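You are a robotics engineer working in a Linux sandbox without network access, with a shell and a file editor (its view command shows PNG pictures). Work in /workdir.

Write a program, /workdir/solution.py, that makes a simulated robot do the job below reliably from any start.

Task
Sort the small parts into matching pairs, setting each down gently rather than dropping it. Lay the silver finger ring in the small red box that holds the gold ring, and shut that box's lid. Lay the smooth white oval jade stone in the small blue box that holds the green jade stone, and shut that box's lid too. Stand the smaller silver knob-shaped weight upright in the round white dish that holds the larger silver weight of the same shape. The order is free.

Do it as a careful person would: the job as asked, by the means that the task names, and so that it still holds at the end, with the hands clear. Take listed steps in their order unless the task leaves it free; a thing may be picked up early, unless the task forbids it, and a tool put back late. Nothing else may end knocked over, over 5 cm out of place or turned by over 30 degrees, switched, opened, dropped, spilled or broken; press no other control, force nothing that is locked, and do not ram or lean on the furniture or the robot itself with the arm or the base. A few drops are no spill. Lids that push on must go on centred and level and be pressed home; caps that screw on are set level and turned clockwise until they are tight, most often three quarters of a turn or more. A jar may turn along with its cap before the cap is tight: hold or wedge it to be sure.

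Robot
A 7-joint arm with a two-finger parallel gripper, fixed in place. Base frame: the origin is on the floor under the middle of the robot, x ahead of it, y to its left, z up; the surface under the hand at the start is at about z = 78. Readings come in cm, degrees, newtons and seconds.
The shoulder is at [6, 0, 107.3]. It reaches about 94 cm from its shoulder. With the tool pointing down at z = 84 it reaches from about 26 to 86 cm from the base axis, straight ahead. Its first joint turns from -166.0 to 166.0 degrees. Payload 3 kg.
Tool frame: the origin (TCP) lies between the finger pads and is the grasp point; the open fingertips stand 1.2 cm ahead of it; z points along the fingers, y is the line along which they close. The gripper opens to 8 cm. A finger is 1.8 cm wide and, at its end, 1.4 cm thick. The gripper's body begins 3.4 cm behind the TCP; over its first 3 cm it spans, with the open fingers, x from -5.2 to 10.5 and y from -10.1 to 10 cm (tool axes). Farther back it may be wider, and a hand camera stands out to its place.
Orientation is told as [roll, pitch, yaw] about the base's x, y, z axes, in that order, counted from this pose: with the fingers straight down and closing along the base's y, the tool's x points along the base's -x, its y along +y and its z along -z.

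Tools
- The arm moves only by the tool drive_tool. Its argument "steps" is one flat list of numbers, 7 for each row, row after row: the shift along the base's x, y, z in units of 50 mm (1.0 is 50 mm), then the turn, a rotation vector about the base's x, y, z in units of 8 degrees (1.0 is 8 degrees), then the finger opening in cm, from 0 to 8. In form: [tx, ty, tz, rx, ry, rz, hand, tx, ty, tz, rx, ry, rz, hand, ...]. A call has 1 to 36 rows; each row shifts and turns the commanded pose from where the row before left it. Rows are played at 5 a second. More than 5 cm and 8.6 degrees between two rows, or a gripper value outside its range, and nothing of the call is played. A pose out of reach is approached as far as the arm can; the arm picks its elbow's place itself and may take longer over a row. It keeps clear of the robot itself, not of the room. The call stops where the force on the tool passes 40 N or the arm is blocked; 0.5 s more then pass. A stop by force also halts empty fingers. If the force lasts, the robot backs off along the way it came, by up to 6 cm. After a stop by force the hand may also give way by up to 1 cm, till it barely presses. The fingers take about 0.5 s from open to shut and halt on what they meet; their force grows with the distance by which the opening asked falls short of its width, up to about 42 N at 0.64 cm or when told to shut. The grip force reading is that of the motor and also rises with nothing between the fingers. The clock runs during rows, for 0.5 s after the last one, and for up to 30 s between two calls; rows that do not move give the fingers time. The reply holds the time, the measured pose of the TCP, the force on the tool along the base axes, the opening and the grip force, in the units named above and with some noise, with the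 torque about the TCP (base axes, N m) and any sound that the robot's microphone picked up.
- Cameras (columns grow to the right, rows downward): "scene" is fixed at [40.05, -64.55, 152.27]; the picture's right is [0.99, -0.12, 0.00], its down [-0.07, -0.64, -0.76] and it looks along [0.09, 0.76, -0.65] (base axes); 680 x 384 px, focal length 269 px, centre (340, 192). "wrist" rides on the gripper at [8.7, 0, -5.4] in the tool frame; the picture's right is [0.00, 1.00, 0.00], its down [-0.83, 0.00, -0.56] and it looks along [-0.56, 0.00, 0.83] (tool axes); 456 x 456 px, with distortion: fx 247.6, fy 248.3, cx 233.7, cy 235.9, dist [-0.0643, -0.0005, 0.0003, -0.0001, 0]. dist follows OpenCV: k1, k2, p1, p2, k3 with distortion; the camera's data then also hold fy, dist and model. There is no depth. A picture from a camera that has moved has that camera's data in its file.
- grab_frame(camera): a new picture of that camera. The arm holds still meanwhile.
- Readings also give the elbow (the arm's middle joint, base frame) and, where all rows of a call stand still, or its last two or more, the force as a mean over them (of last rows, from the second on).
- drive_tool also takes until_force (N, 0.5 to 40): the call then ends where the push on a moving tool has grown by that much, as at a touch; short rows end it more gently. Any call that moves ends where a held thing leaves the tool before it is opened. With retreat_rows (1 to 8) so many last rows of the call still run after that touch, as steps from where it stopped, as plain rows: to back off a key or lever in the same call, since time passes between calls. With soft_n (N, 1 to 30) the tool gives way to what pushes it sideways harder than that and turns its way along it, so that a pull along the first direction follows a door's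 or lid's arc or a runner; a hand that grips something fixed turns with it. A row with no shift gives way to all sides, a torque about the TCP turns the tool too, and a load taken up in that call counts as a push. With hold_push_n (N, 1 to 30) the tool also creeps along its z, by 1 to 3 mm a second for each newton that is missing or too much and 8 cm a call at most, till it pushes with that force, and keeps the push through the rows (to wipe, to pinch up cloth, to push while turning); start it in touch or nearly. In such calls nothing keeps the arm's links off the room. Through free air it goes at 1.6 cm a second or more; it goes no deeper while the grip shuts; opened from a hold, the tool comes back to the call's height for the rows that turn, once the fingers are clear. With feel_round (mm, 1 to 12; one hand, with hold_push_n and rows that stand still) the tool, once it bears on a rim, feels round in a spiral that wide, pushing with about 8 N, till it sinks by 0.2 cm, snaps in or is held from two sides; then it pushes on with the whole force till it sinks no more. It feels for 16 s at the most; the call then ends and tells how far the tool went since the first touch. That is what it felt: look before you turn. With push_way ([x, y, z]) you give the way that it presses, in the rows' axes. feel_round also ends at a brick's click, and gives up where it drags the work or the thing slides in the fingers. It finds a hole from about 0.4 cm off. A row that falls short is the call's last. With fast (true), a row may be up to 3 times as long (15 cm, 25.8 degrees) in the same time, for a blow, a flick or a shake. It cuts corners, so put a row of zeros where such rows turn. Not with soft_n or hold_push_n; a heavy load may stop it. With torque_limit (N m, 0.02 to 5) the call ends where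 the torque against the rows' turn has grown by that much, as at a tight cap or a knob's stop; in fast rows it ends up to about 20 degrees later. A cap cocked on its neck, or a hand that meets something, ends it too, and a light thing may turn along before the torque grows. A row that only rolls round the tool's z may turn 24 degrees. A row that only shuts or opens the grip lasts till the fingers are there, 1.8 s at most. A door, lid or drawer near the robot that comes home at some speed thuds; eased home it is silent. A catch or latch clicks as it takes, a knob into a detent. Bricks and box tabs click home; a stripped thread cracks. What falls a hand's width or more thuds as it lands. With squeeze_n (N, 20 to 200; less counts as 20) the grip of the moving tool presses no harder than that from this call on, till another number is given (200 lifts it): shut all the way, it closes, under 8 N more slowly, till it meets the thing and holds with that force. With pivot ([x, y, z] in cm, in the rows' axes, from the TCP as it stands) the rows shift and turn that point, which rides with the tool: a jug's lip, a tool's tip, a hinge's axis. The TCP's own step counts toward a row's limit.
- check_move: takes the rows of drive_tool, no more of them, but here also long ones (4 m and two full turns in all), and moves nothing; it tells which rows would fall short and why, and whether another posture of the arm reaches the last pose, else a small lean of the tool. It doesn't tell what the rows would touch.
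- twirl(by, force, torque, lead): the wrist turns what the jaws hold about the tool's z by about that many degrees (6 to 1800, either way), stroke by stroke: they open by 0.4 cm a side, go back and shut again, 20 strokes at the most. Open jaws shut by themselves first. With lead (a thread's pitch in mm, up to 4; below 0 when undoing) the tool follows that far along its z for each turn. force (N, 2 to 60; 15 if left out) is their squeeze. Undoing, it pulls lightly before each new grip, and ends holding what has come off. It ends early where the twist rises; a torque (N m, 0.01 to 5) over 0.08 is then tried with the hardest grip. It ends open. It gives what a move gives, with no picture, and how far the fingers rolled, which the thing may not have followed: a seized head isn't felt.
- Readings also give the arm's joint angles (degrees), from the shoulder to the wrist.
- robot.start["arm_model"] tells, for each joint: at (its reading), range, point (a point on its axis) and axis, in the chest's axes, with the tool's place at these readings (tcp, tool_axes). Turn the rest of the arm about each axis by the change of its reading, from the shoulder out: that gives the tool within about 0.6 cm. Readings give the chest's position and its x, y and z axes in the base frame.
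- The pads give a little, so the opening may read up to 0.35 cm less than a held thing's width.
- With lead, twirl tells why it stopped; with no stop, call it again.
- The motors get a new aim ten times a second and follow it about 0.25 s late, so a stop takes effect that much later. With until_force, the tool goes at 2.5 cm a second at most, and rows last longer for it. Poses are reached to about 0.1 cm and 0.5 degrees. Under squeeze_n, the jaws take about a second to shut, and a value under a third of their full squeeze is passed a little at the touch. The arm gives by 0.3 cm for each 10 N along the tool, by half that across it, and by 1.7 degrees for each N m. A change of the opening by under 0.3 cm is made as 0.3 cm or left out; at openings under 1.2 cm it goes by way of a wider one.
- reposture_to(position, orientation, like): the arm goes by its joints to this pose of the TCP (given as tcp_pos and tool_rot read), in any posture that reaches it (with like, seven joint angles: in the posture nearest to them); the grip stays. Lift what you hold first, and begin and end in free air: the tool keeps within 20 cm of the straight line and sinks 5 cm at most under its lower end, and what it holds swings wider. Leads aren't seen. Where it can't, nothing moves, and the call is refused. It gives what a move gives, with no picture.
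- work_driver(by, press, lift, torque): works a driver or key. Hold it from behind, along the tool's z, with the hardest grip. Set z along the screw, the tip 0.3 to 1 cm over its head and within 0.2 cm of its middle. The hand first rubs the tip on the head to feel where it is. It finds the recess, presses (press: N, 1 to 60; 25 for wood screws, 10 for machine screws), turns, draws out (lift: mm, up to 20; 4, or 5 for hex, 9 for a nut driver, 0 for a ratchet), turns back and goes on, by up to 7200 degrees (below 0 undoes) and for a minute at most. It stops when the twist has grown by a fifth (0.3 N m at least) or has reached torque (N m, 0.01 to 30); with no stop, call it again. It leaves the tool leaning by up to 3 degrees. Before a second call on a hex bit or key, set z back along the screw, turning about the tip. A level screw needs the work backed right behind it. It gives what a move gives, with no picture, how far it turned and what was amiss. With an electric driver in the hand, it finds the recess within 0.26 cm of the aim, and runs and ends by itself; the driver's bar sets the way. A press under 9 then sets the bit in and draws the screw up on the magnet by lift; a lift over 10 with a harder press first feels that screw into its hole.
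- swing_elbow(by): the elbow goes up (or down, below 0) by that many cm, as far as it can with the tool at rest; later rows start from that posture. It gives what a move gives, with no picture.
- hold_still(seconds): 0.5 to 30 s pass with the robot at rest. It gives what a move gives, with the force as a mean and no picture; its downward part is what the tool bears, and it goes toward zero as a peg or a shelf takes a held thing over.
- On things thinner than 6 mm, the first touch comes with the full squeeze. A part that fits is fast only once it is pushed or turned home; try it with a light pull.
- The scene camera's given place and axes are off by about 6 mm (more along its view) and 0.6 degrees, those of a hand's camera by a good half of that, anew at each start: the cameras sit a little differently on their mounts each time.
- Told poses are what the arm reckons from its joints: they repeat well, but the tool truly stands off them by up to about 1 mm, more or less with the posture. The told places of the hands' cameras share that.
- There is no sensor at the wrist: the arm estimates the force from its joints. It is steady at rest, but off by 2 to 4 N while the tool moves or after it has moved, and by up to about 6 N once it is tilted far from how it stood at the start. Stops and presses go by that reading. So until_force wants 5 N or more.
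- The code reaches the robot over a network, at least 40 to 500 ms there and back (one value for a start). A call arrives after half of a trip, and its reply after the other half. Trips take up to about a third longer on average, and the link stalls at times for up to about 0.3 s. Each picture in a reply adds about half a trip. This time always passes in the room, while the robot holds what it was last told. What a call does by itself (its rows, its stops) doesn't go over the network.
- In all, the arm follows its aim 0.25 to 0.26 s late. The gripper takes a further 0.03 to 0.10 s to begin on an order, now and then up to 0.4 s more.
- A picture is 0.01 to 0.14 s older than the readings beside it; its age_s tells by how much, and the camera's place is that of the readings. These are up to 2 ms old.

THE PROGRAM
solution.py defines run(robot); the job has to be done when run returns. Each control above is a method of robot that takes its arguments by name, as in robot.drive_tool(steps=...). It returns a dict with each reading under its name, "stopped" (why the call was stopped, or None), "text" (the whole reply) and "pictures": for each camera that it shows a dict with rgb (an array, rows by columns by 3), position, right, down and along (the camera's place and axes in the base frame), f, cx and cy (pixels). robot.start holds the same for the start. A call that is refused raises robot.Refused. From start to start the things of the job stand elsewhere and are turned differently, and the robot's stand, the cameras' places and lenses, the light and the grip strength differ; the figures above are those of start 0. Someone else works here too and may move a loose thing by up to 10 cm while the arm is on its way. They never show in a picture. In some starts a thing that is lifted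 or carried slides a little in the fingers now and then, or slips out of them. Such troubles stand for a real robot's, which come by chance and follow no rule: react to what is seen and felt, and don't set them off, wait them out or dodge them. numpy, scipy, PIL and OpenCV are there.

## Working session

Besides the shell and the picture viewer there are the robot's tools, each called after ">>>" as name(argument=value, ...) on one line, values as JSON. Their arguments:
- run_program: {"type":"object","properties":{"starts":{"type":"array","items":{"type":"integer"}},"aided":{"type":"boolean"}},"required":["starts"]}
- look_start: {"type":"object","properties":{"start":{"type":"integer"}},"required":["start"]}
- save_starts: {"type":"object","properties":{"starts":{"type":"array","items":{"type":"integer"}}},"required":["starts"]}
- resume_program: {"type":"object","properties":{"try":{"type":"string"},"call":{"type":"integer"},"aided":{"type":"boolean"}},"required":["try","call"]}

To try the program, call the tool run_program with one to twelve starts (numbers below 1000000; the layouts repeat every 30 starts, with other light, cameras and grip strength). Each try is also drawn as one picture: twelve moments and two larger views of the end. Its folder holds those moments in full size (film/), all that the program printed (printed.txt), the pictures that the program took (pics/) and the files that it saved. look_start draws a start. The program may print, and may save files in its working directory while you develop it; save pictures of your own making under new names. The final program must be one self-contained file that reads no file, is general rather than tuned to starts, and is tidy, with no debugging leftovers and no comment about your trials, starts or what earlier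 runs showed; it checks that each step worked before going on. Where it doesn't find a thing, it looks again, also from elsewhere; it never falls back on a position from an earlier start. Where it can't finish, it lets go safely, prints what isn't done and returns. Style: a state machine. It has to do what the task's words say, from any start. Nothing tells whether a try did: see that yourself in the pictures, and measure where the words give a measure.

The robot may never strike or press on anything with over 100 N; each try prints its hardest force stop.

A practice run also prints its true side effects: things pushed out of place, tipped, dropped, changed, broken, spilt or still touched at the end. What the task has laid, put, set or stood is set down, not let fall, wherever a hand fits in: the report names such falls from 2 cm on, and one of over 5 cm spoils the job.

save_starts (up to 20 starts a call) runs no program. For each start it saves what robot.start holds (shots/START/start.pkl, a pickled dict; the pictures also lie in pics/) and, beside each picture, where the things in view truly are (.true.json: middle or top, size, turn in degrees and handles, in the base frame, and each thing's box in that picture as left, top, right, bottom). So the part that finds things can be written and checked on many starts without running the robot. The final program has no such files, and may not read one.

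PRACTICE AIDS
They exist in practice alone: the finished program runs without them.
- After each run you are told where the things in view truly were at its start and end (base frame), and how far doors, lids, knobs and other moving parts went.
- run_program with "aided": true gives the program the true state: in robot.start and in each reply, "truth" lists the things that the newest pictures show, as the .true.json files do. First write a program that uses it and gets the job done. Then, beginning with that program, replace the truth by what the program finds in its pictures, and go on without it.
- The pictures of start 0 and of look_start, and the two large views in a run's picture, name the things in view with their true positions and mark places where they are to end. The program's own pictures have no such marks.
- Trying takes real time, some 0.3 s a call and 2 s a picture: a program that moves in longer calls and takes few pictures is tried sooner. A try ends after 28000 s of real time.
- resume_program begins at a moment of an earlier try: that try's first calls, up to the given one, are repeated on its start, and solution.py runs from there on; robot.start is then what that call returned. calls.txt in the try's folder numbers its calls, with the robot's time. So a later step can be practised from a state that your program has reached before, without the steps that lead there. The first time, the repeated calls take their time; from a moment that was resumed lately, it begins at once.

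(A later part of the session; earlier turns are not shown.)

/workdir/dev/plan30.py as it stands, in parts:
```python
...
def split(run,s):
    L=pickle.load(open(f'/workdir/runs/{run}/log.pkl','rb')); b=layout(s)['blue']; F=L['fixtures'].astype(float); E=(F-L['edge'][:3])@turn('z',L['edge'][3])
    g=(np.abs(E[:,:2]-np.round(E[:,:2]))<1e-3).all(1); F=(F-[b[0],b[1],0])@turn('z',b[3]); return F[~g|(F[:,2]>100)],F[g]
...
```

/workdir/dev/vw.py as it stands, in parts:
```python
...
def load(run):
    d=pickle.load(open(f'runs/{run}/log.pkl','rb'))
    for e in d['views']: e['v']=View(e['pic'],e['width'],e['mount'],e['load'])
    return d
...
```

```bash
cd /workdir && python dev/chk.py 058 3006:22.2,50.9,47,49,65,49 3007:13.9,62.3,42,54,60,54 3008:12.8,48.9,42,59,60,59 3009:20.3,55.7,47,54,65,54 3010:15.4,56.9,42,54,60,54 3011:32.6,60.4,42,54,60,54; cat src/d_arm.py
```

```text
# ---------------------------------------------------------------- the arm

SQUEEZE = 20
MOST_TURN = 8.5     # in one row
POST = 113          # the azimuth at which the arm would meet the post on its stand
UPPER_ARM, FOREARM, FOREARM_KINK, WRIST_OFFSET, FLANGE = 32.66, 39.28, np.radians(12.1), 8.8, 20.7


def posture(poses):
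    """At the tool poses, with the elbow up: where the wrist is, and its twist off mid-range."""
    poses = np.atleast_2d(poses)
    lean, ahead = np.radians(poses[:, 4:]), heading(poses[:, 3])
    along, front = ahead * np.sin(lean) - UP * np.cos(lean), ahead * np.cos(lean) + UP * np.sin(lean)
    side = np.cross(front, along)
    wrist = flange = poses[:, :3] - FLANGE * along - SHOULDER
    for _ in range(3):
        reach = np.linalg.norm(wrist, axis=1, keepdims=True)
        bend = np.arccos(np.clip((reach ** 2 + FOREARM ** 2 - UPPER_ARM ** 2) / (2 * FOREARM * reach), -1, 1))
        outward = heading(azimuth(wrist + SHOULDER))
        steepest = np.arctan2(-along[:, 2:], (along * outward).sum(1, keepdims=True)) - 0.12     # the wrist never flips
        slope = np.minimum(bend + FOREARM_KINK - np.arcsin(wrist[:, 2:] / reach), steepest)
        forearm = outward * np.cos(slope) - UP * np.sin(slope)
        twist = np.arctan2(-(forearm * side).sum(1), (forearm * front).sum(1))[:, None]
        wrist = flange - WRIST_OFFSET * (front * np.cos(twist) - side * np.sin(twist))
    return wrist + SHOULDER, wrapped(np.degrees(twist[:, 0]), poses[:, 3] - azimuth(poses)) - 45


def strain(poses):
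    """Cost of the arm's posture at the tool poses; infinite where it cannot take them."""
    wrist, twist = posture(poses)
    reach, twist = np.linalg.norm(wrist - SHOULDER, axis=1), np.abs(twist)
    swing = 20 * ramp(reach, 68, 62)           # a bent arm gains twist by swinging its elbow
    possible = (reach < 71.5) & (twist < 162 + swing) & (spacing(poses, SHOULDER) > 25) & (azimuth(poses) < POST)
    return np.where(possible, 1.5 * np.maximum(reach - 70.4, 0) + 0.08 * np.maximum(twist - 150, 0), np.inf)


def forearm_plan(poses):
    """Points (x, y) within the forearm's outer half at each of the tool poses; it bulges out to the left."""
    wrist = posture(poses)[0]
    outward, left = heading(azimuth(wrist)), heading(azimuth(wrist) + 90)
    return np.array([wrist - back * outward + aside * left for back in (0, 6, 12) for aside in (0, 6)])[..., :2]


def tool_pose(position, yaw, lean=0.0):
    """A tool pose with the yaw counted the way the wrist can turn to it."""
    twist = posture([*position[:3], yaw, lean])[1][0]
    return np.array([*position[:3], yaw + wrapped(twist) - twist, lean])


def raised(pose, height):
    return np.array([*pose[:2], height, *pose[3:]])


def between(a, b, shift, angle):
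    """The poses after a on the way to b, at most `shift` and `angle` apart."""
    count = max(1, np.linalg.norm((b - a)[:3]) / shift, np.linalg.norm((b - a)[3:]) / angle)
    return np.linspace(a, b, int(np.ceil(count)) + 1)[1:]


class Arm:
    def __init__(self, robot):
        self.robot, self.reading = robot, robot.start
        self.mount = np.zeros(6)
        self.opening = 8.0          # as last commanded
        self.load = None            # points of the held part in the tool frame
        self.clicks = 0
        self._adopt_reading()

    def _adopt_reading(self):
        """Takes the measured pose as the one that the next rows start from."""
        position = self.reading["tcp_pos"]
        self.axes = turn("xyz", self.reading["tool_rot"]) @ tool_axes(0, 0)
        yaw = np.degrees(np.arctan2(-self.axes[0, 1], self.axes[1, 1]))
        yaw = wrapped(yaw, azimuth(position) - self.reading["joint angles"][6])
        self.pose = np.array([*position, yaw, np.degrees(np.arcsin(self.axes[:, 2] @ heading(yaw)))])

    @property
    def width(self):
        return self.reading["gripper_width"]

    def _call(self, control, **arguments):
        try:
            self.reading = control(**arguments)
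        except self.robot.Refused as refusal:
            raise Setback(f"the robot refused: {refusal}") from refusal
        self.clicks += "click" in self.reading["text"]

    def _play(self, poses, **options):
        """Drives through the poses; False if the robot stopped before the last."""
        for first in range(0, len(poses), 36):
            rows, position, axes = [], self.pose[:3], self.axes
            for pose in poses[first:first + 36]:
                spin = turn_between(axes, tool_axes(*pose[3:]))
                spin /= max(1, np.linalg.norm(spin) / MOST_TURN)
                rows += [*(pose[:3] - position) / 5, *spin / 8, self.opening]
                position, axes = pose[:3], Rotation.from_rotvec(spin, degrees=True).as_matrix() @ axes
            self._call(self.robot.drive_tool, steps=[float(value) for value in rows], squeeze_n=SQUEEZE, **options)
            self._adopt_reading()
            askew = np.linalg.norm(turn_between(self.axes, tool_axes(*pose[3:])))
            if self.reading["stopped"] or np.linalg.norm(position - self.pose[:3]) > 0.6 or askew > 4:
                return False
            self.pose += 0.6 * (pose - self.pose)       # each move ends a little off at random
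            self.axes = tool_axes(*self.pose[3:])
        return True

    def _through(self, goals, pace, angle=7.0):
        ends = [self.pose, *goals]
        return np.vstack([between(a, b, pace, angle) for a, b in zip(ends, ends[1:])])

    def move(self, *goals, pace=3.0):
        """Moves through the goals, `pace` cm a row."""
        if not self._play(self._through(goals, pace)):
            raise Setback(self.reading["stopped"] or "the arm fell short of its goal")

    def feel(self, *goals, force=6, pace=0.3):
        """Moves through the goals until the tool meets something; True if it did."""
        return not self._play(self._through(goals, pace), until_force=force)

    def descend(self, goal, pace=0.3):
        """False if something is in the way; the joints' friction can pass for a touch, so it is tried twice."""
        return not (self.feel(goal, pace=pace) and self.feel(goal))

    def rise(self, height):
        """Goes straight up, after a touch too."""
        if self.pose[2] < height - 2:
            self._play(self._through([raised(self.pose, self.pose[2] + 2)], 0.7))
            if np.linalg.norm(self.pose[:3] - self.reading["tcp_pos"]) > 0.2:
                self._adopt_reading()
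        if self.pose[2] < height:
            self.move(raised(self.pose, height), pace=2.0)

    def grip(self, opening):
        if opening != self.opening:
            self.opening = float(np.clip(opening, 0, 8))
            self._play([self.pose] * 2)

    def reposture(self, goal):
        """Goes to a nearby goal in free air: by the joints, which keeps the elbow up, or else straight."""
        like = np.array(self.reading["joint angles"])
        like[::2] = azimuth(goal), 0, 0, azimuth(goal) - goal[3]
        try:
            self._call(self.robot.reposture_to, position=goal[:3].tolist(), like=like.tolist(),
                       orientation=[0.0, -float(goal[4]), float(wrapped(goal[3]))])
            self._adopt_reading()
        except Setback:
            self.move(goal)

    def cruise(self, *goals):
        """Makes a long move in legs, undoing the sideways drift of the elbow, which would shorten the reach."""
        for goal in self._through(goals, 22, 90):
            self.move(goal, pace=3.0 if self.load is None else 2.0)
            if abs(self.reading["joint angles"][2]) > 22 and abs(posture(goal)[1][0]) < 145:
                self._call(self.robot.swing_elbow, by=15)

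    def look(self):
        picture = self.robot.grab_frame(camera="wrist")["pictures"]["wrist"]
        return View(picture, self.width, self.mount, self.load)
```

View /workdir/dev/v1.png

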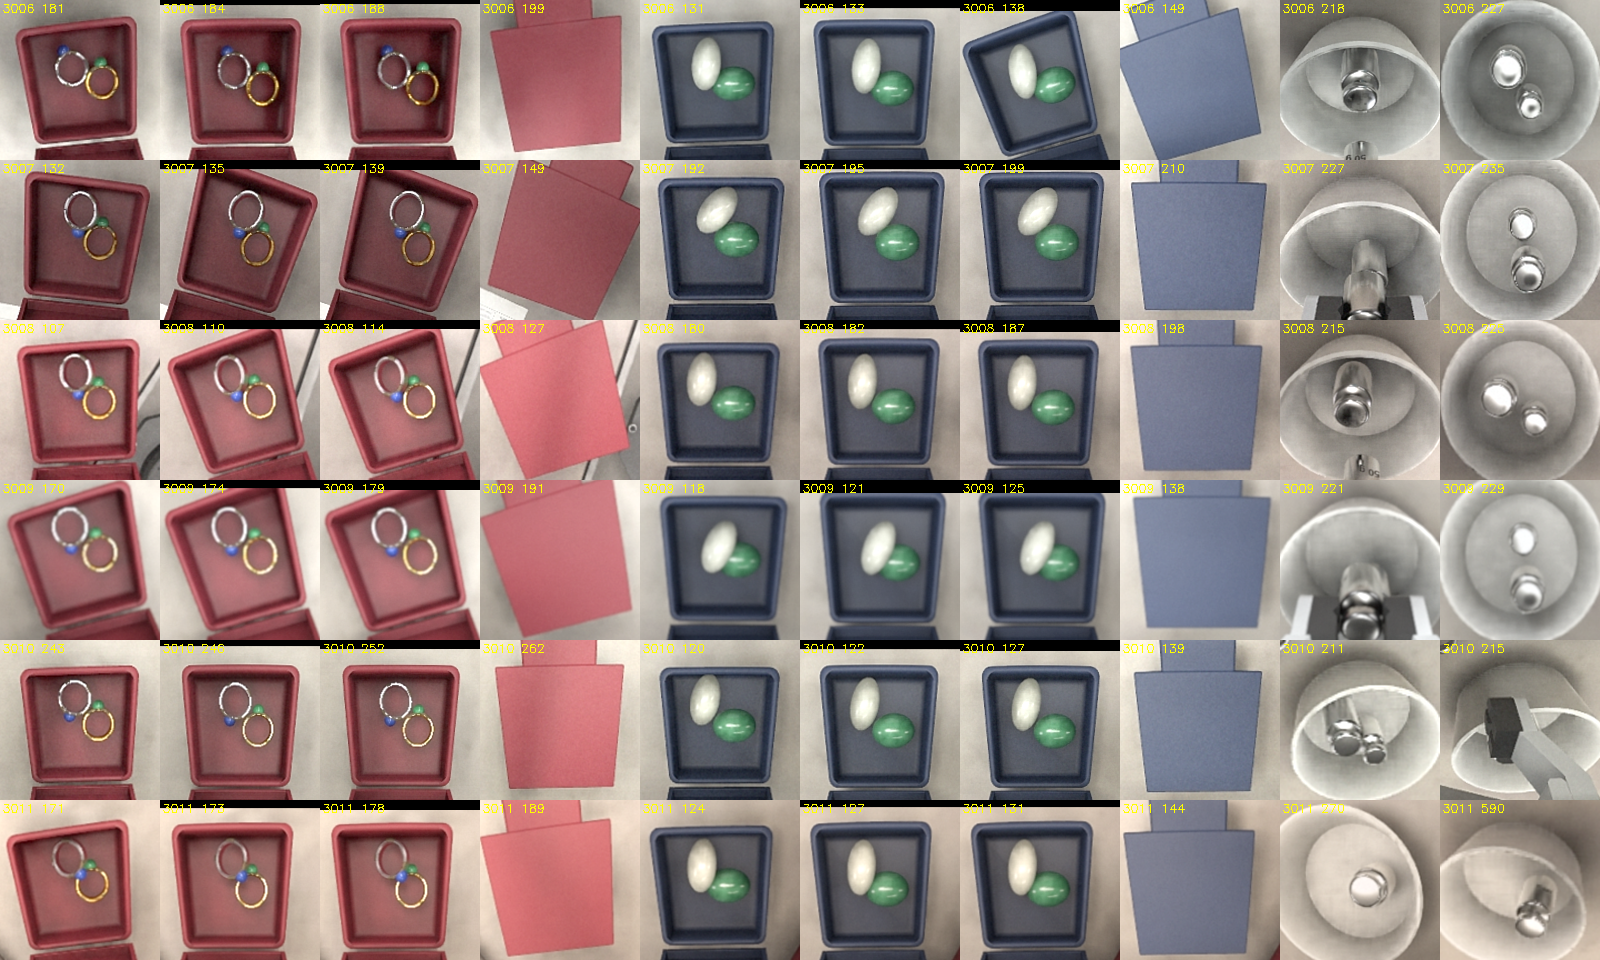

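View /workdir/runs/058_start3011/film.png

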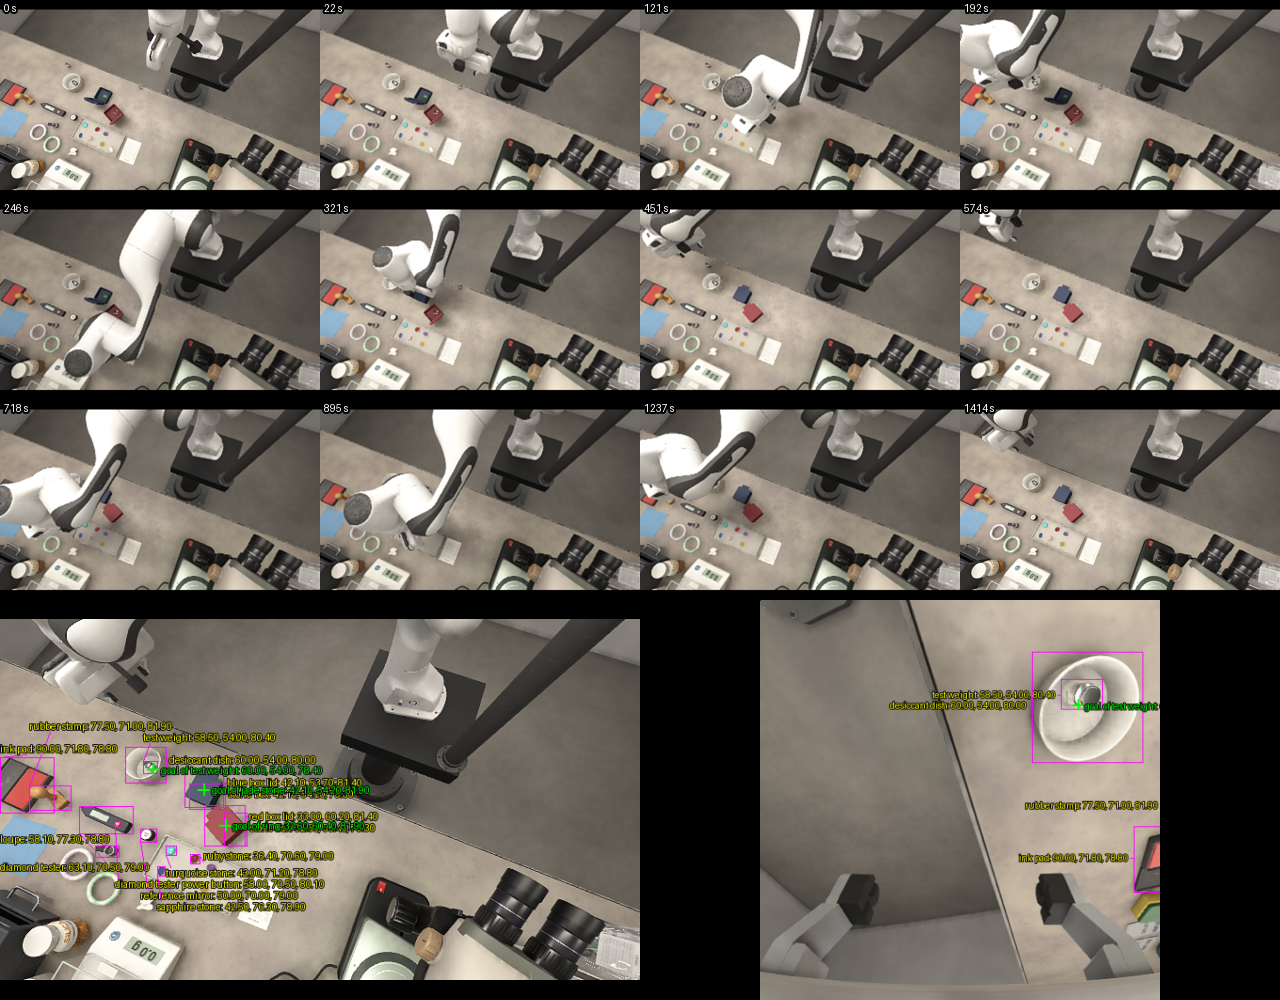

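```bash
cd /workdir; python - <<'E'
import glob, json, numpy as np, cv2
d='runs/058_start3011'
pics=sorted(glob.glob(d+'/pics/*_wrist.png'), key=lambda p:int(p.split('/')[-1].split('_')[0]))
sel=[p for p in pics if 189<int(p.split('/')[-1].split('_')[0])<250][:8]
ims=[]
for p in sel:
    c=json.load(open(p[:-4]+'.json')); im=cv2.resize(cv2.imread(p),(340,340),interpolation=cv2.INTER_AREA)
    cv2.putText(im,p.split('/')[-1][:3],(3,14),0,0.5,(0,255,255)); ims.append(im); print(p.split('/')[-1],c['position'],c['along'])
cv2.imwrite('dev/v1.png',np.vstack([np.hstack(ims[:4]),np.hstack(ims[4:8])]))
E
sed -n 160,192p runs/058_start3011/calls.txt | tr '\n' ';'
```

```text
193_wrist.png [76.34, 41.68, 98.4] [-0.4874, 0.2762, -0.8283]
198_wrist.png [76.44, 41.66, 90.89] [-0.4866, 0.2762, -0.8288]
208_wrist.png [71.58, 44.38, 98.39] [-0.4857, 0.283, -0.8271]
213_wrist.png [62.97, 49.4, 98.42] [0.4857, -0.2831, -0.827]
216_wrist.png [57.45, 42.83, 98.46] [0.5434, 0.1455, -0.8268]
219_wrist.png [57.32, 55.19, 98.43] [0.4885, -0.2817, -0.8259]
222_wrist.png [59.95, 46.98, 98.41] [0.0023, 0.5599, -0.8285]
224_wrist.png [66.78, 52.05, 98.43] [-0.542, 0.1452, -0.8277]
160 432.9 s drive_tool;161 433.1 s grab_frame;162 442.3 s drive_tool;163 444.2 s drive_tool;164 445.9 s drive_tool;165 446.2 s grab_frame;166 451.2 s drive_tool;167 453.3 s drive_tool;168 457.3 s drive_tool;169 457.6 s grab_frame;170 462.0 s drive_tool;171 463.8 s drive_tool;172 465.1 s drive_tool;173 466.6 s drive_tool;174 468.1 s drive_tool;175 469.0 s drive_tool;176 470.3 s drive_tool;177 472.0 s drive_tool;178 473.3 s drive_tool;179 473.5 s grab_frame;180 475.0 s drive_tool;181 478.4 s drive_tool;182 481.9 s drive_tool;183 482.2 s grab_frame;184 486.9 s drive_tool;185 489.1 s drive_tool;186 489.4 s grab_frame;187 500.5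 s drive_tool;188 500.7 s grab_frame;189 504.2 s drive_tool;190 506.7 s drive_tool;191 507.0 s grab_frame;192 510.9 s drive_tool;
```

View /workdir/dev/v1.png

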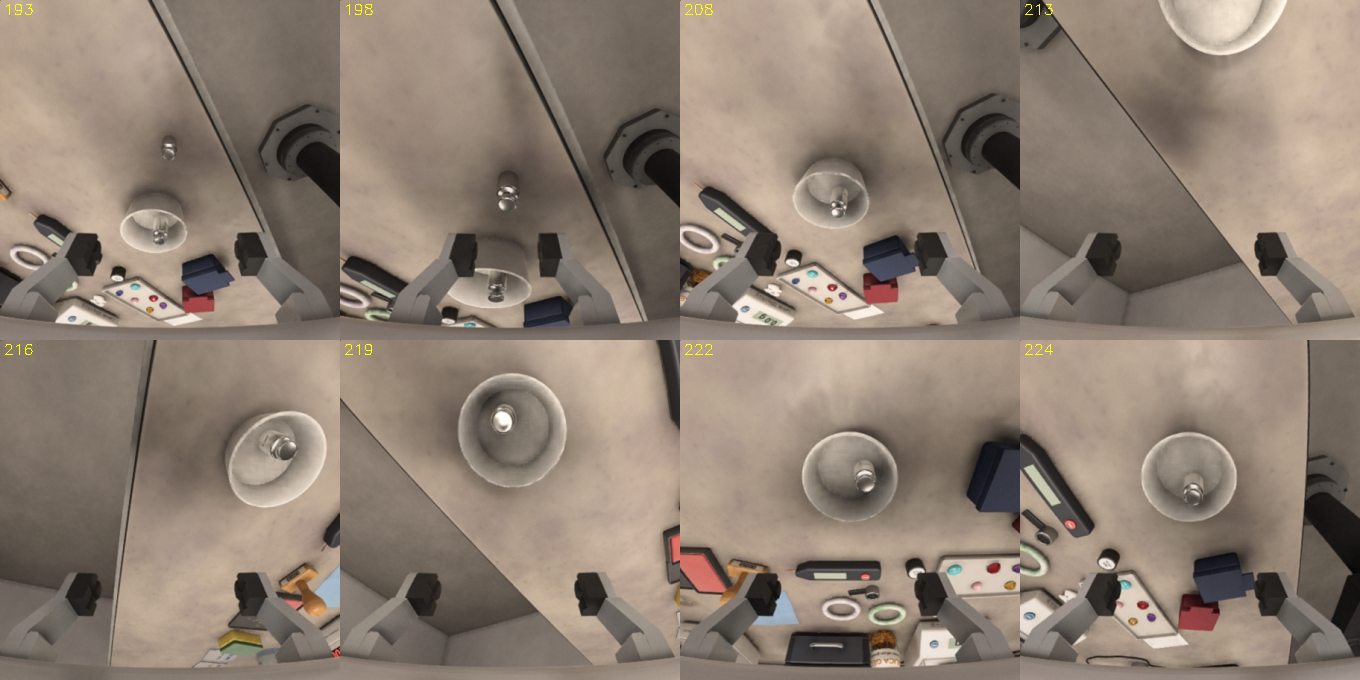

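>>> run_program(starts=[3013,3014,3015,3016,3017,3018], aided=false)

```text
start 3013: the program ran to its end; ended at 499 s after 201 calls; force stops 0; side effects: none; picture: runs/059_start3013/film.png
truly, at the start (base frame, cm): ring middle [45.3, 41.9, 78.4], turned 13.0 degrees; stone box middle [31.1, 57.0, 79.3], turned 74.0 degrees; red box lid middle [26.0, 58.4, 84.5], turned to 105.0 degrees (shut 0.0, open 105.0); jade stone middle [25.4, 76.3, 78.9], turned 148.0 degrees; stone box middle [42.0, 54.0, 79.3], turned 0.0 degrees; blue box lid middle [42.0, 59.3, 84.5], turned to 105.0 degrees (shut 0.0, open 105.0); test weight middle [71.0, 54.9, 79.6], turned -45.0 degrees; gel dish top [60.0, 54.0, 78.4], turned 0.0 degrees; ring middle [31.0, 55.8, 78.8], turned 74.0 degrees; jade stone middle [41.0, 54.0, 78.9], turned 0.0 degrees
truly, at the end (base frame, cm): stone box middle [31.1, 57.0, 79.3], turned 75.0 degrees; red box lid middle [31.6, 56.9, 81.4], turned to -0.0 degrees (shut 0.0, open 105.0); stone box middle [42.1, 54.2, 79.3], turned 0.0 degrees; blue box lid middle [42.1, 53.7, 81.4], turned to -0.0 degrees (shut 0.0, open 105.0); test weight middle [61.2, 53.4, 80.0], turned 68.0 degrees; gel dish top [60.0, 54.0, 78.4], turned 0.0 degrees; test weight middle [58.5, 54.0, 80.4], turned 0.0 degrees; desiccant dish middle [60.0, 54.0, 80.0], turned 0.0 degrees; diamond tester middle [63.1, 70.5, 79.0], turned 0.0 degrees; diamond tester power button middle [58.0, 70.5, 80.1], slid to -0.0 (shut 0.0, open 0.2); rubber stamp middle [77.5, 71.0, 81.9], turned -17.0 degrees; reference mirror middle [50.0, 70.0, 79.0], turned 0.0 degrees; loupe middle [58.1, 77.3, 78.8], turned 12.0 degrees; turquoise stone middle [43.0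, 71.2, 78.8], turned 101.0 degrees; ink pad middle [90.0, 71.8, 78.8], turned -90.0 degrees; jade bangle middle [62.5, 83.0, 78.6], turned 0.0 degrees
truly, parts that move: red box lid turns from 0 (shut) to 105 (open) degrees: 105 at the start, -0 to 105 on the way, -0 at the end; blue box lid turns from 0 (shut) to 105 (open) degrees: 105 at the start, -0 to 105 on the way, -0 at the end; focus knob turns from -90 (shut) to 180 (open) degrees: -0.8 at the start, -0.8 to -0.8 on the way, -0.8 at the end; microscope lamp switch turns from -12 (shut) to 12 (open) degrees: -12 at the start, -12 to -12 on the way, -12 at the end; microscope head slides from -6 (shut) to 12 (open) mm: -0 at the start, -0 to -0 on the way, -0 at the end; cabinet plus button slides from 0 (shut) to 2 (open) mm: -0 at the start, -0 to -0 on the way, -0 at the end; cabinet drying button slides from 0 (shut) to 2 (open) mm: -0 at the start, -0 to -0 on the way, -0 at the end; cabinet minus button slides from 0 (shut) to 2 (open) mm: -0 at the start, -0 to -0 on the way, -0 at the end
place: the silver ring met something above the red box

start 3014: the program ran to its end; ended at 489 s after 203 calls; force stops 0; side effects: none; picture: runs/059_start3014/film.png
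truly, at the start (base frame, cm): ring middle [58.5, -15.2, 78.4], turned 35.0 degrees; stone box middle [49.8, 1.1, 79.3], turned -63.0 degrees; red box lid middle [54.5, 3.5, 84.5], turned to 105.0 degrees (shut 0.0, open 105.0); jade stone middle [71.3, -20.4, 78.9], turned 58.0 degrees; stone box middle [49.0, -37.0, 79.3], turned -90.0 degrees; blue box lid middle [54.3, -37.0, 84.5], turned to 105.0 degrees (shut 0.0, open 105.0); test weight middle [57.2, -46.0, 79.6], turned -81.0 degrees; gel dish top [49.0, -55.0, 78.4], turned -90.0 degrees; zoom knob middle [60.9, 14.9, 111.9], turned to 0.0 degrees (shut 0.0, open 180.0); focus knob middle [58.5, 19.8, 97.7], turned to -0.8 degrees (shut -90.0, open 180.0); microscope head middle [65.2, 21.1, 112.2], slid to -0.0 (shut -0.6, open 1.2); microscope lamp switch middle [54.4, 12.8, 81.5], turned to -12.0 degrees (shut -12.0, open 12.0); ring middle [49.1, 2.1, 78.8], turned -63.0 degrees; gem microscope middle [70.5, 18.7, 91.1], turned -90.0 degrees; test ticket middle [68.5, -12.0, 78.0], turned -87.0 degrees
truly, at the end (base frame, cm): stone box middle [49.5, 0.9, 79.3], turned -63.0 degrees; red box lid middle [49.1, 0.7, 81.4], turned to -0.0 degrees (shut 0.0, open 105.0); stone box middle [49.1, -37.1, 79.3], turned -90.0 degrees; blue box lid middle [48.6, -37.1, 81.4], turned to -0.0 degrees (shut 0.0, open 105.0); test weight middle [48.5, -56.1, 80.0], turned -24.0 degrees; gel dish top [49.0, -55.0, 78.4], turned -90.0 degrees; test weight middle [49.0, -53.5, 80.4], turned -90.0 degrees; desiccant dish middle [49.0, -55.0, 80.0], turned -90.0 degrees; diamond tester power button middle [65.5, -53.0, 80.1], slid to -0.0 (shut 0.0, open 0.2); reference mirror middle [65.0, -45.0, 79.0], turned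 -90.0 degrees; diamond tester middle [65.5, -58.1, 79.0], turned -90.0 degrees; turquoise stone middle [66.1, -38.0, 78.8], turned 11.0 degrees; loupe middle [72.3, -53.1, 78.8], turned -78.0 degrees; ruby stone middle [65.6, -31.4, 79.0], turned -36.0 degrees; sapphire stone middle [71.3, -37.5, 78.9], turned -161.0 degrees; rubber stamp middle [66.0, -72.5, 81.9], turned -107.0 degrees
truly, parts that move: red box lid turns from 0 (shut) to 105 (open) degrees: 105 at the start, -0 to 105 on the way, -0 at the end; blue box lid turns from 0 (shut) to 105 (open) degrees: 105 at the start, -0 to 105 on the way, -0 at the end; zoom knob turns from 0 (shut) to 180 (open) degrees: 0 at the start, 0 to 0 on the way, 0 at the end; focus knob turns from -90 (shut) to 180 (open) degrees: -0.8 at the start, -0.8 to -0.8 on the way, -0.8 at the end; microscope head slides from -6 (shut) to 12 (open) mm: -0 at the start, -0 to -0 on the way, -0 at the end; microscope lamp switch turns from -12 (shut) to 12 (open) degrees: -12 at the start, -12 to -12 on the way, -12 at the end; cabinet plus button slides from 0 (shut) to 2 (open) mm: -0 at the start, -0 to -0 on the way, -0 at the end; cabinet minus button slides from 0 (shut) to 2 (open) mm: -0 at the start, -0 to -0 on the way, -0 at the end

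start 3015: the program ran to its end; ended at 524 s after 220 calls; force stops 0; side effects: none; picture: runs/059_start3015/film.png
truly, at the start (base frame, cm): ring middle [28.7, 60.2, 78.4], turned -159.0 degrees; stone box middle [13.5, 49.5, 79.3], turned -171.0 degrees; red box lid middle [14.3, 44.3, 84.5], turned to 105.0 degrees (shut 0.0, open 105.0); jade stone middle [20.4, 81.3, 78.9], turned 148.0 degrees; stone box middle [37.0, 59.0, 79.3], turned 0.0 degrees; blue box lid middle [37.0, 64.3, 84.5], turned to 105.0 degrees (shut 0.0, open 105.0); test weight middle [47.5, 67.3, 79.6], turned -146.0 degrees; gel dish top [55.0, 59.0, 78.4], turned 0.0 degrees; zoom knob middle [-14.9, 70.9, 111.9], turned to 0.0 degrees (shut 0.0, open 180.0); focus knob middle [-19.8, 68.5, 97.7], turned to -0.8 degrees (shut -90.0, open 180.0); microscope head middle [-21.1, 75.2, 112.2], slid to -0.0 (shut -0.6, open 1.2); microscope lamp switch middle [-12.8, 64.4, 81.5], turned to -12.0 degrees (shut -12.0, open 12.0); ring middle [14.7, 49.9, 78.8], turned -171.0 degrees; gem microscope middle [-18.7, 80.5, 91.1], turned 0.0 degrees
truly, at the end (base frame, cm): red box lid middle [13.4, 50.0, 81.4], turned to -0.0 degrees (shut 0.0, open 105.0); stone box middle [37.1, 59.1, 79.3], turned 0.0 degrees; blue box lid middle [37.1, 58.6, 81.4], turned to -0.0 degrees (shut 0.0, open 105.0); test weight middle [56.2, 58.9, 80.0], turned 26.0 degrees; gel dish top [55.0, 59.0, 78.4], turned 0.0 degrees; microscope lamp switch middle [-12.8, 64.4, 81.5], turned to -12.0 degrees (shut -12.0, open 12.0); amethyst stone middle [26.5, 76.0, 79.1], turned 7.0 degrees; test ticket middle [12.0, 78.5, 78.0], turned 3.0 degrees; ruby stone middle [31.4, 75.6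, 79.0], turned 54.0 degrees; focus knob middle [-19.8, 68.5, 97.7], turned to -0.8 degrees (shut -90.0, open 180.0); zoom knob middle [-14.9, 70.9, 111.9], turned to 0.0 degrees (shut 0.0, open 180.0); sorting tray middle [29.0, 78.5, 78.6], turned 0.0 degrees; citrine stone middle [25.7, 80.8, 79.0], turned -165.0 degrees; turquoise stone middle [38.0, 76.2, 78.8], turned 101.0 degrees
truly, parts that move: red box lid turns from 0 (shut) to 105 (open) degrees: 105 at the start, -0 to 105 on the way, -0 at the end; blue box lid turns from 0 (shut) to 105 (open) degrees: 105 at the start, -0 to 105 on the way, -0 at the end; zoom knob turns from 0 (shut) to 180 (open) degrees: 0 at the start, 0 to 0 on the way, 0 at the end; focus knob turns from -90 (shut) to 180 (open) degrees: -0.8 at the start, -0.8 to -0.8 on the way, -0.8 at the end; microscope head slides from -6 (shut) to 12 (open) mm: -0 at the start, -0 to -0 on the way, -0 at the end; microscope lamp switch turns from -12 (shut) to 12 (open) degrees: -12 at the start, -12 to -12 on the way, -12 at the end; cabinet plus button slides from 0 (shut) to 2 (open) mm: -0 at the start, -0 to -0 on the way, -0 at the end; diamond tester power button slides from 0 (shut) to 2 (open) mm: -0 at the start, -0 to -0 on the way, -0 at the end
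pick: the jaws did not close on the silver ring alone

start 3016: the program ran to its end; ended at 432 s after 198 calls; force stops 0; side effects: none; picture: runs/059_start3016/film.png
truly, at the start (base frame, cm): ring middle [44.4, 17.6, 78.4], turned 142.0 degrees; stone box middle [38.0, 29.5, 79.3], turned 37.0 degrees; red box lid middle [34.8, 33.7, 84.5], turned to 105.0 degrees (shut 0.0, open 105.0); jade stone middle [64.9, 36.0, 78.9], turned 103.0 degrees; stone box middle [60.8, 8.5, 79.3], turned -45.0 degrees; blue box lid middle [64.6, 12.3, 84.5], turned to 105.0 degrees (shut 0.0, open 105.0); test weight middle [73.1, -16.7, 79.6], turned 114.0 degrees; gel dish top [73.5, -4.2, 78.4], turned -45.0 degrees; jade stone middle [60.1, 9.2, 78.9], turned -45.0 degrees; test weight middle [72.5, -3.2, 80.4], turned -45.0 degrees; desiccant dish middle [73.5, -4.2, 80.0], turned -45.0 degrees; ruby stone middle [68.6, 24.2, 79.0], turned 9.0 degrees; reference mirror middle [77.8, 14.2, 79.0], turned -45.0 degrees; turquoise stone middle [73.6, 19.9, 78.8], turned 56.0 degrees; ring middle [37.1, 28.6, 78.8], turned 37.0 degrees; amethyst stone middle [65.3, 27.9, 79.1], turned -38.0 degrees
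truly, at the end (base frame, cm): stone box middle [38.0, 29.5, 79.3], turned 37.0 degrees; red box lid middle [38.3, 29.1, 81.4], turned to -0.0 degrees (shut 0.0, open 105.0); stone box middle [60.9, 8.6, 79.3], turned -45.0 degrees; blue box lid middle [60.6, 8.2, 81.4], turned to -0.0 degrees (shut 0.0, open 105.0); test weight middle [74.8, -5.0, 80.0], turned -147.0 degrees; gel dish top [73.6, -4.2, 78.4], turned -45.0 degrees; test weight middle [72.5, -3.2, 80.4], turned -45.0 degrees; desiccant dish middle [73.6, -4.2, 80.0], turned -45.0 degrees; diamond tester power button middle [83.8, 8.9, 80.1], slid to -0.0 (shut 0.0, open 0.2); reference mirror middle [77.8, 14.2, 79.0], turned -45.0 degrees; diamond tester middle [87.4, 5.3, 79.0], turned -45.0 degrees; turquoise stone middle [73.6, 19.9, 78.8], turned 56.0 degrees; loupe middle [88.7, 13.7, 78.8], turned -33.0 degrees; ruby stone middle [68.6, 24.2, 79.0], turned 9.0 degrees; sapphire stone middle [76.9, 23.9, 78.9], turned -116.0 degrees; rubber stamp middle [97.9, -4.6, 81.9], turned -62.0 degrees
truly, parts that move: red box lid turns from 0 (shut) to 105 (open) degrees: 105 at the start, -0 to 105 on the way, -0 at the end; blue box lid turns from 0 (shut) to 105 (open) degrees: 105 at the start, -0 to 105 on the way, -0 at the end; zoom knob turns from 0 (shut) to 180 (open) degrees: 0 at the start, 0 to 0 on the way, 0 at the end; focus knob turns from -90 (shut) to 180 (open) degrees: -0.8 at the start, -0.8 to -0.8 on the way, -0.8 at the end; microscope head slides from -6 (shut) to 12 (open) mm: -0 at the start, -0 to -0 on the way, -0 at the end; microscope lamp switch turns from -12 (shut) to 12 (open) degrees: -12 at the start, -12 to -12 on the way, -12 at the end; cabinet plus button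 slides from 0 (shut) to 2 (open) mm: -0 at the start, -0 to -0 on the way, -0 at the end; cabinet minus button slides from 0 (shut) to 2 (open) mm: -0 at the start, -0 to -0 on the way, -0 at the end

start 3017: the program ran to its end; ended at 687 s after 289 calls; force stops 0; side effects: none; picture: runs/059_start3017/film.png
truly, at the start (base frame, cm): ring middle [34.8, 61.3, 78.4], turned 10.0 degrees; stone box middle [2.3, 44.8, 79.3], turned -160.0 degrees; red box lid middle [4.1, 39.8, 84.5], turned to 105.0 degrees (shut 0.0, open 105.0); jade stone middle [20.4, 76.3, 78.9], turned 148.0 degrees; stone box middle [37.0, 54.0, 79.3], turned 0.0 degrees; blue box lid middle [37.0, 59.3, 84.5], turned to 105.0 degrees (shut 0.0, open 105.0); test weight middle [45.8, 49.5, 79.6], turned 1.0 degrees; gel dish top [55.0, 54.0, 78.4], turned 0.0 degrees; zoom knob middle [-14.9, 65.9, 111.9], turned to 0.0 degrees (shut 0.0, open 180.0); focus knob middle [-19.8, 63.5, 97.7], turned to -0.8 degrees (shut -90.0, open 180.0); microscope head middle [-21.1, 70.2, 112.2], slid to -0.0 (shut -0.6, open 1.2); microscope lamp switch middle [-12.8, 59.4, 81.5], turned to -12.0 degrees (shut -12.0, open 12.0); ring middle [3.4, 45.4, 78.8], turned -160.0 degrees; gem microscope middle [-18.7, 75.5, 91.1], turned 0.0 degrees; test ticket middle [12.0, 73.5, 78.0], turned 3.0 degrees
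truly, at the end (base frame, cm): stone box middle [2.3, 44.8, 79.3], turned -160.0 degrees; red box lid middle [2.1, 45.3, 81.4], turned to -0.0 degrees (shut 0.0, open 105.0); blue box lid middle [37.1, 53.6, 81.4], turned to -0.0 degrees (shut 0.0, open 105.0); test weight middle [56.1, 54.0, 80.0], turned 3.0 degrees; gel dish top [55.0, 54.0, 78.4], turned 0.0 degrees; microscope lamp switch middle [-12.8, 59.4, 81.5], turned to -12.0 degrees (shut -12.0, open 12.0); focus knob middle [-19.8, 63.5, 97.7], turned to -0.8 degrees (shut -90.0, open 180.0); zoom knob middle [-14.9, 65.9, 111.9], turned to 0.0 degrees (shut 0.0, open 180.0); test ticket middle [12.0, 73.5, 78.0], turned 3.0 degrees; gem microscope middle [-18.7, 75.5, 91.1], turned 0.0 degrees; microscope head middle [-21.1, 70.2, 112.2], slid to -0.0 (shut -0.6, open 1.2); amethyst stone middle [26.5, 70.9, 79.1], turned 7.0 degrees
truly, parts that move: red box lid turns from 0 (shut) to 105 (open) degrees: 105 at the start, -0 to 105 on the way, -0 at the end; blue box lid turns from 0 (shut) to 105 (open) degrees: 105 at the start, -0 to 105 on the way, -0 at the end; zoom knob turns from 0 (shut) to 180 (open) degrees: 0 at the start, 0 to 0 on the way, 0 at the end; focus knob turns from -90 (shut) to 180 (open) degrees: -0.8 at the start, -0.8 to -0.8 on the way, -0.8 at the end; microscope head slides from -6 (shut) to 12 (open) mm: -0 at the start, -0 to -0 on the way, -0 at the end; microscope lamp switch turns from -12 (shut) to 12 (open) degrees: -12 at the start, -12 to -12 on the way, -12 at the end; diamond tester power button slides from 0 (shut) to 2 (open) mm: -0 at the start, -0 to -0 on the way, -0 at the end
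pick: stopped in row 4: the held thing left the tool; the commanded pose is now the measured one
pick: the white jade has slipped out

start 3018: the program ran to its end; ended at 474 s after 191 calls; force stops 1, the hardest at 40 N; side effects: none; picture: runs/059_start3018/film.png
truly, at the start (base frame, cm): stone box middle [18.8, 61.8, 79.3], turned -24.0 degrees; red box lid middle [21.0, 66.6, 84.5], turned to 105.0 degrees (shut 0.0, open 105.0); jade stone middle [25.4, 76.3, 78.9], turned 148.0 degrees; stone box middle [42.0, 54.0, 79.3], turned 0.0 degrees; blue box lid middle [42.0, 59.3, 84.5], turned to 105.0 degrees (shut 0.0, open 105.0); test weight middle [73.1, 52.2, 79.6], turned -74.0 degrees; gel dish top [60.0, 54.0, 78.4], turned 0.0 degrees; jade stone middle [41.0, 54.0, 78.9], turned 0.0 degrees; test weight middle [58.5, 54.0, 80.4], turned 0.0 degrees; desiccant dish middle [60.0, 54.0, 80.0], turned 0.0 degrees
truly, at the end (base frame, cm): stone box middle [18.9, 61.8, 79.3], turned -24.0 degrees; red box lid middle [18.7, 61.4, 81.4], turned to -0.0 degrees (shut 0.0, open 105.0); stone box middle [42.1, 54.1, 79.3], turned 0.0 degrees; blue box lid middle [42.1, 53.6, 81.4], turned to -0.0 degrees (shut 0.0, open 105.0); test weight middle [61.1, 52.9, 80.0], turned 1.0 degrees; gel dish top [60.0, 54.0, 78.4], turned 0.0 degrees; test weight middle [58.5, 54.0, 80.4], turned 0.0 degrees; desiccant dish middle [60.0, 54.0, 80.0], turned 0.0 degrees; diamond tester power button middle [58.0, 70.5, 80.1], slid to -0.0 (shut 0.0, open 0.2); reference mirror middle [50.0, 70.0, 79.0], turned 0.0 degrees; diamond tester middle [63.1, 70.5, 79.0], turned 0.0 degrees; turquoise stone middle [43.0, 71.2, 78.8], turned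 101.0 degrees; loupe middle [58.1, 77.3, 78.8], turned 12.0 degrees; sapphire stone middle [42.5, 76.3, 78.9], turned -71.0 degrees; ruby stone middle [36.4, 70.6, 79.0], turned 54.0 degrees; rubber stamp middle [77.5, 71.0, 81.9], turned -17.0 degrees
truly, parts that move: red box lid turns from 0 (shut) to 105 (open) degrees: 105 at the start, -0 to 105 on the way, -0 at the end; blue box lid turns from 0 (shut) to 105 (open) degrees: 105 at the start, -0 to 105 on the way, -0 at the end; zoom knob turns from 0 (shut) to 180 (open) degrees: 0 at the start, 0 to 0 on the way, 0 at the end; focus knob turns from -90 (shut) to 180 (open) degrees: -0.8 at the start, -0.8 to -0.8 on the way, -0.8 at the end; microscope lamp switch turns from -12 (shut) to 12 (open) degrees: -12 at the start, -12 to -12 on the way, -12 at the end; microscope head slides from -6 (shut) to 12 (open) mm: -0 at the start, -0 to -0 on the way, -0 at the end; cabinet plus button slides from 0 (shut) to 2 (open) mm: -0 at the start, -0 to -0 on the way, -0 at the end; cabinet minus button slides from 0 (shut) to 2 (open) mm: -0 at the start, -0 to -0 on the way, -0 at the end
```

```bash
cd /workdir && python dev/chk.py 059 3013:31.1,57,42,54,60,54 3014:49.7,1,49,-37,49,-55 3015:13.5,49.5,37,59,55,59 3016:38,29.5,60.8,8.5,73.5,-4.2 3017:2.3,44.8,37,54,55,54 3018:18.8,61.8,42,54,60,54; grep -v -E "^[0-9]+ [0-9.]+ s [a-z_]+$" runs/059_start3018/calls.txt | head; sed -n 92,191p runs/059_start3018/calls.txt | sed 's/ s drive_tool/d/; s/ s grab_frame/G/; s/ s swing_elbow/E/' | tr '\n' ';'; echo; ls runs/059_start3018/film | tr '\n' ' '
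```

```text
92 235.5d;93 235.8G;94 237.7d;95 241.3d;96 242.3d;97 242.6G;98 245.6d;99 253.6d;100 255.8d;101 259.1d;102 262.9d;103 264.2d;104 266.0d;105 267.6d;106 268.9d;107 270.6d;108 270.9G;109 285.7d;110 286.0G;111 291.4d;112 295.2d;113 299.0d;114 299.3G;115 301.1d;116 304.7d;117 306.7d;118 308.1d;119 310.1d;120 311.7d;121 319.8d;122 321.0E;123 321.3G;124 327.7d;125 329.0E;126 331.8d;127 336.1d;128 336.3G;129 338.1d;130 342.3d;131 343.4d;132 345.2d;133 346.7d;134 348.7d;135 351.6d;136 353.8d;137 354.1G;138 355.8d;139 359.6d;140 359.9G;141 365.2d;142 366.5d;143 367.9d;144 369.9d;145 371.2d;146 372.8d;147 374.2d;148 374.5G;149 380.0d;150 380.3G;151 382.1d;152 385.7d;153 386.7d;154 387.0G;155 390.0d;156 397.9d;157 400.1d;158 403.5d;159 407.6d;160 408.9d;161 410.7d;162 412.3d;163 413.6d;164 415.0d;165 415.3G;166 424.8d;167 426.8d;168 427.1G;169 432.1d;170 435.1d;171 438.5d;172 438.8G;173 443.2d;174 445.2d;175 446.6d;176 448.4d;177 452.1d;178 452.4G;179 454.0d;180 457.2d;181 457.5G;182 463.1d;183 464.3d;184 465.7d;185 467.5d;186 469.4d;187 471.0d;188 471.3G;189 473.1d;190 474.3d;
00_0s.png 01_17s.png 02_44s.png 03_78s.png 04_122s.png 05_156s.png 06_207s.png 07_254s.png 08_301s.png 09_360s.png 10_425s.png 11_474s.png 
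```

View /workdir/dev/v1.png

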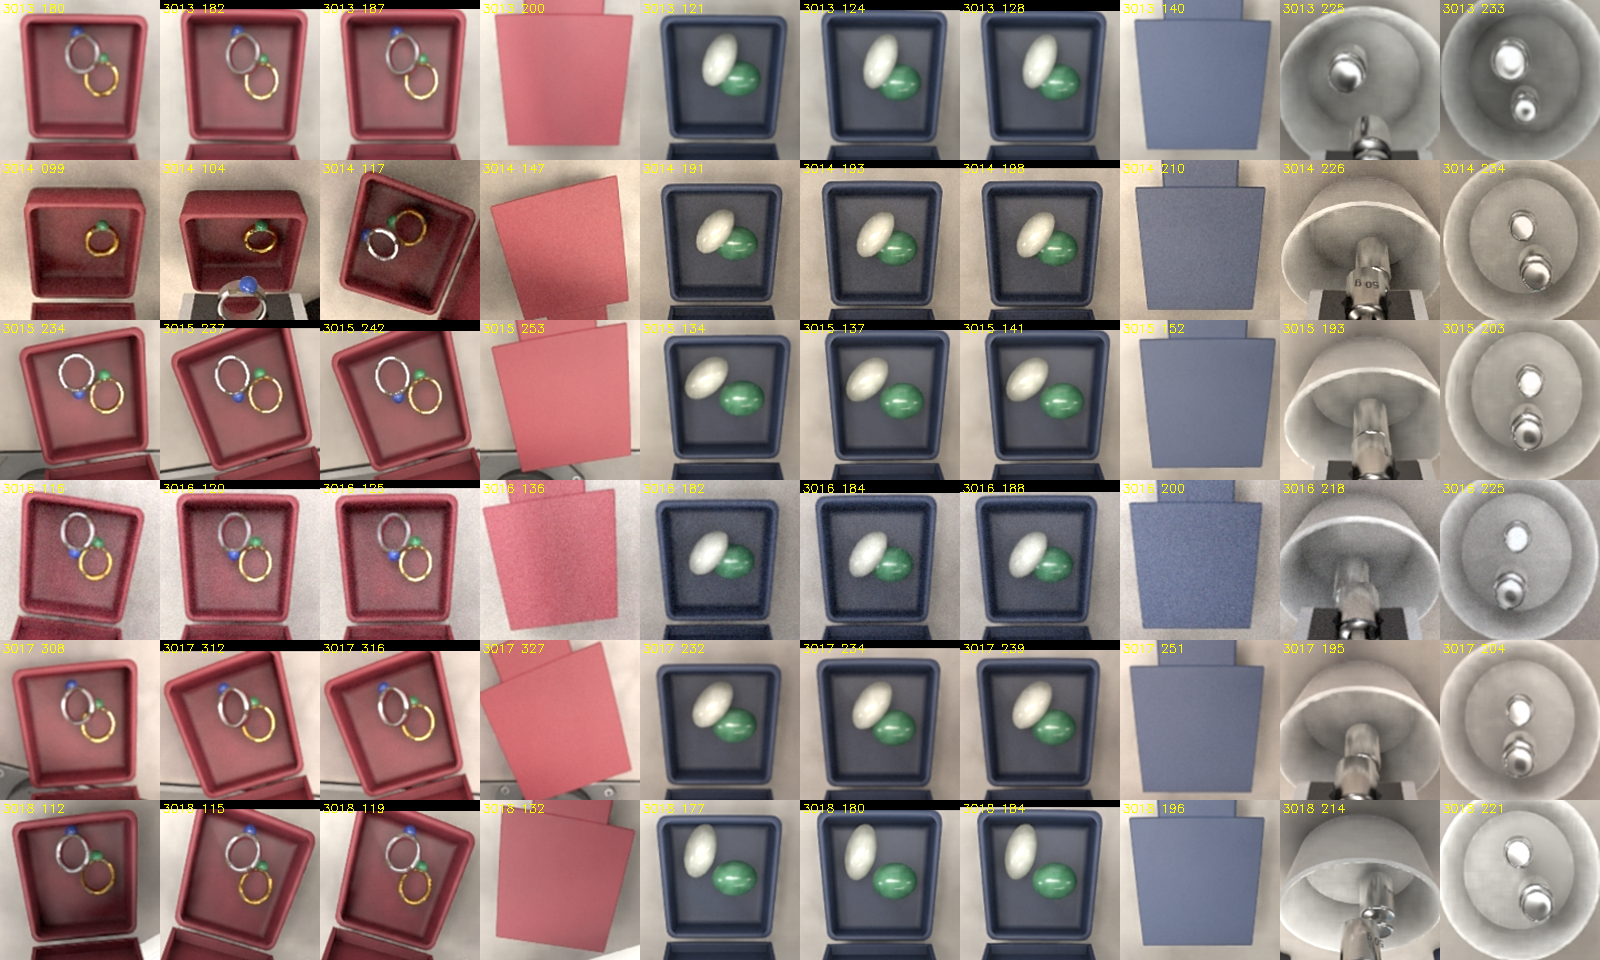

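```bash
cd /workdir && cp solution.py dev/final_solution.py && cat > solution.py <<'E'
def run(robot):
    print({key: robot.start.get(key) for key in ("tcp_pos", "contact_force", "stopped")})
    print(robot.start["text"][:700])
E
```

```text
(no output)
```

>>> resume_program(try="059_start3018", call=102)

```text
start 3018: the program ran to its end; ended at 265 s after 0 calls; force stops 0; side effects: stone box lid is still touched; picture: runs/060_start3018/film.png
truly, at the start (base frame, cm): stone box middle [18.8, 61.8, 79.3], turned -24.0 degrees; red box lid middle [21.0, 66.6, 84.5], turned to 105.0 degrees (shut 0.0, open 105.0); jade stone middle [25.4, 76.3, 78.9], turned 148.0 degrees; stone box middle [42.0, 54.0, 79.3], turned 0.0 degrees; blue box lid middle [42.0, 59.3, 84.5], turned to 105.0 degrees (shut 0.0, open 105.0); test weight middle [73.1, 52.2, 79.6], turned -74.0 degrees; gel dish top [60.0, 54.0, 78.4], turned 0.0 degrees; jade stone middle [41.0, 54.0, 78.9], turned 0.0 degrees; test weight middle [58.5, 54.0, 80.4], turned 0.0 degrees; desiccant dish middle [60.0, 54.0, 80.0], turned 0.0 degrees
truly, at the end (base frame, cm): stone box middle [18.8, 62.0, 79.3], turned -24.0 degrees; red box lid middle [18.6, 61.5, 81.4], turned to -0.0 degrees (shut 0.0, open 105.0); jade stone middle [25.4, 76.3, 78.9], turned 148.0 degrees; stone box middle [42.0, 54.0, 79.3], turned 0.0 degrees; blue box lid middle [42.0, 59.3, 84.5], turned to 105.0 degrees (shut 0.0, open 105.0); test weight middle [73.1, 52.2, 79.6], turned -74.0 degrees; gel dish top [60.0, 54.0, 78.4], turned 0.0 degrees; test ticket middle [17.0, 73.5, 78.0], turned 3.0 degrees; amethyst stone middle [31.5, 70.9, 79.1], turned 7.0 degrees; citrine stone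 middle [30.7, 75.8, 79.0], turned -165.0 degrees; sorting tray middle [34.0, 73.5, 78.6], turned 0.0 degrees; ruby stone middle [36.4, 70.6, 79.0], turned 54.0 degrees; jade stone middle [41.0, 54.0, 78.9], turned 0.0 degrees; quartz stone middle [37.4, 75.7, 79.0], turned -118.0 degrees; microscope lamp switch middle [-7.8, 59.4, 81.5], turned to -12.0 degrees (shut -12.0, open 12.0); turquoise stone middle [43.0, 71.2, 78.8], turned 101.0 degrees
truly, parts that move: red box lid turns from 0 (shut) to 105 (open) degrees: 105 at the start, -0 to 105 on the way, -0 at the end; blue box lid turns from 0 (shut) to 105 (open) degrees: 105 at the start, 105 to 105 on the way, 105 at the end; zoom knob turns from 0 (shut) to 180 (open) degrees: 0 at the start, 0 to 0 on the way, 0 at the end; focus knob turns from -90 (shut) to 180 (open) degrees: -0.8 at the start, -0.8 to -0.8 on the way, -0.8 at the end; microscope lamp switch turns from -12 (shut) to 12 (open) degrees: -12 at the start, -12 to -12 on the way, -12 at the end; microscope head slides from -6 (shut) to 12 (open) mm: -0 at the start, -0 to -0 on the way, -0 at the end
{'tcp_pos': [18.38, 60.88, 82.91], 'contact_force': [-0.9, -2.7, 4.1], 'stopped': "stopped in row 15: the force on the tool changed by as much as was asked; the commanded pose now lies on the row's line, as far along as the tool got"}
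t: 264.9
tcp_pos: [18.38, 60.88, 82.91]
tool_rot: [0.0, -0.3, 80.5]
contact_force: [-0.9, -2.7, 4.1]
moment: [0.31, -0.07, 0.05]
gripper_width: 0.0
gripper_force: 0.1
joint angles: [63.1, 33.5, 15.7, 111.1, -14.4, 37.0, 7.3]
elbow: [14.9, 22.5, 129.3]
joints allow a turn about the tool's z of: [150.0, -240.0]
chest position: [-0.02, -0.02, 107.28]
chest axes: [[1.0, 0.0, 0.0], [0.0, 1.0, 0.0001], [0.0, -0.0001, 1.0]]
heard: click
stopped in row 15: the force on the tool changed by as much as was asked; the commanded pose now lies on the row's line, as far along as the tool got
```

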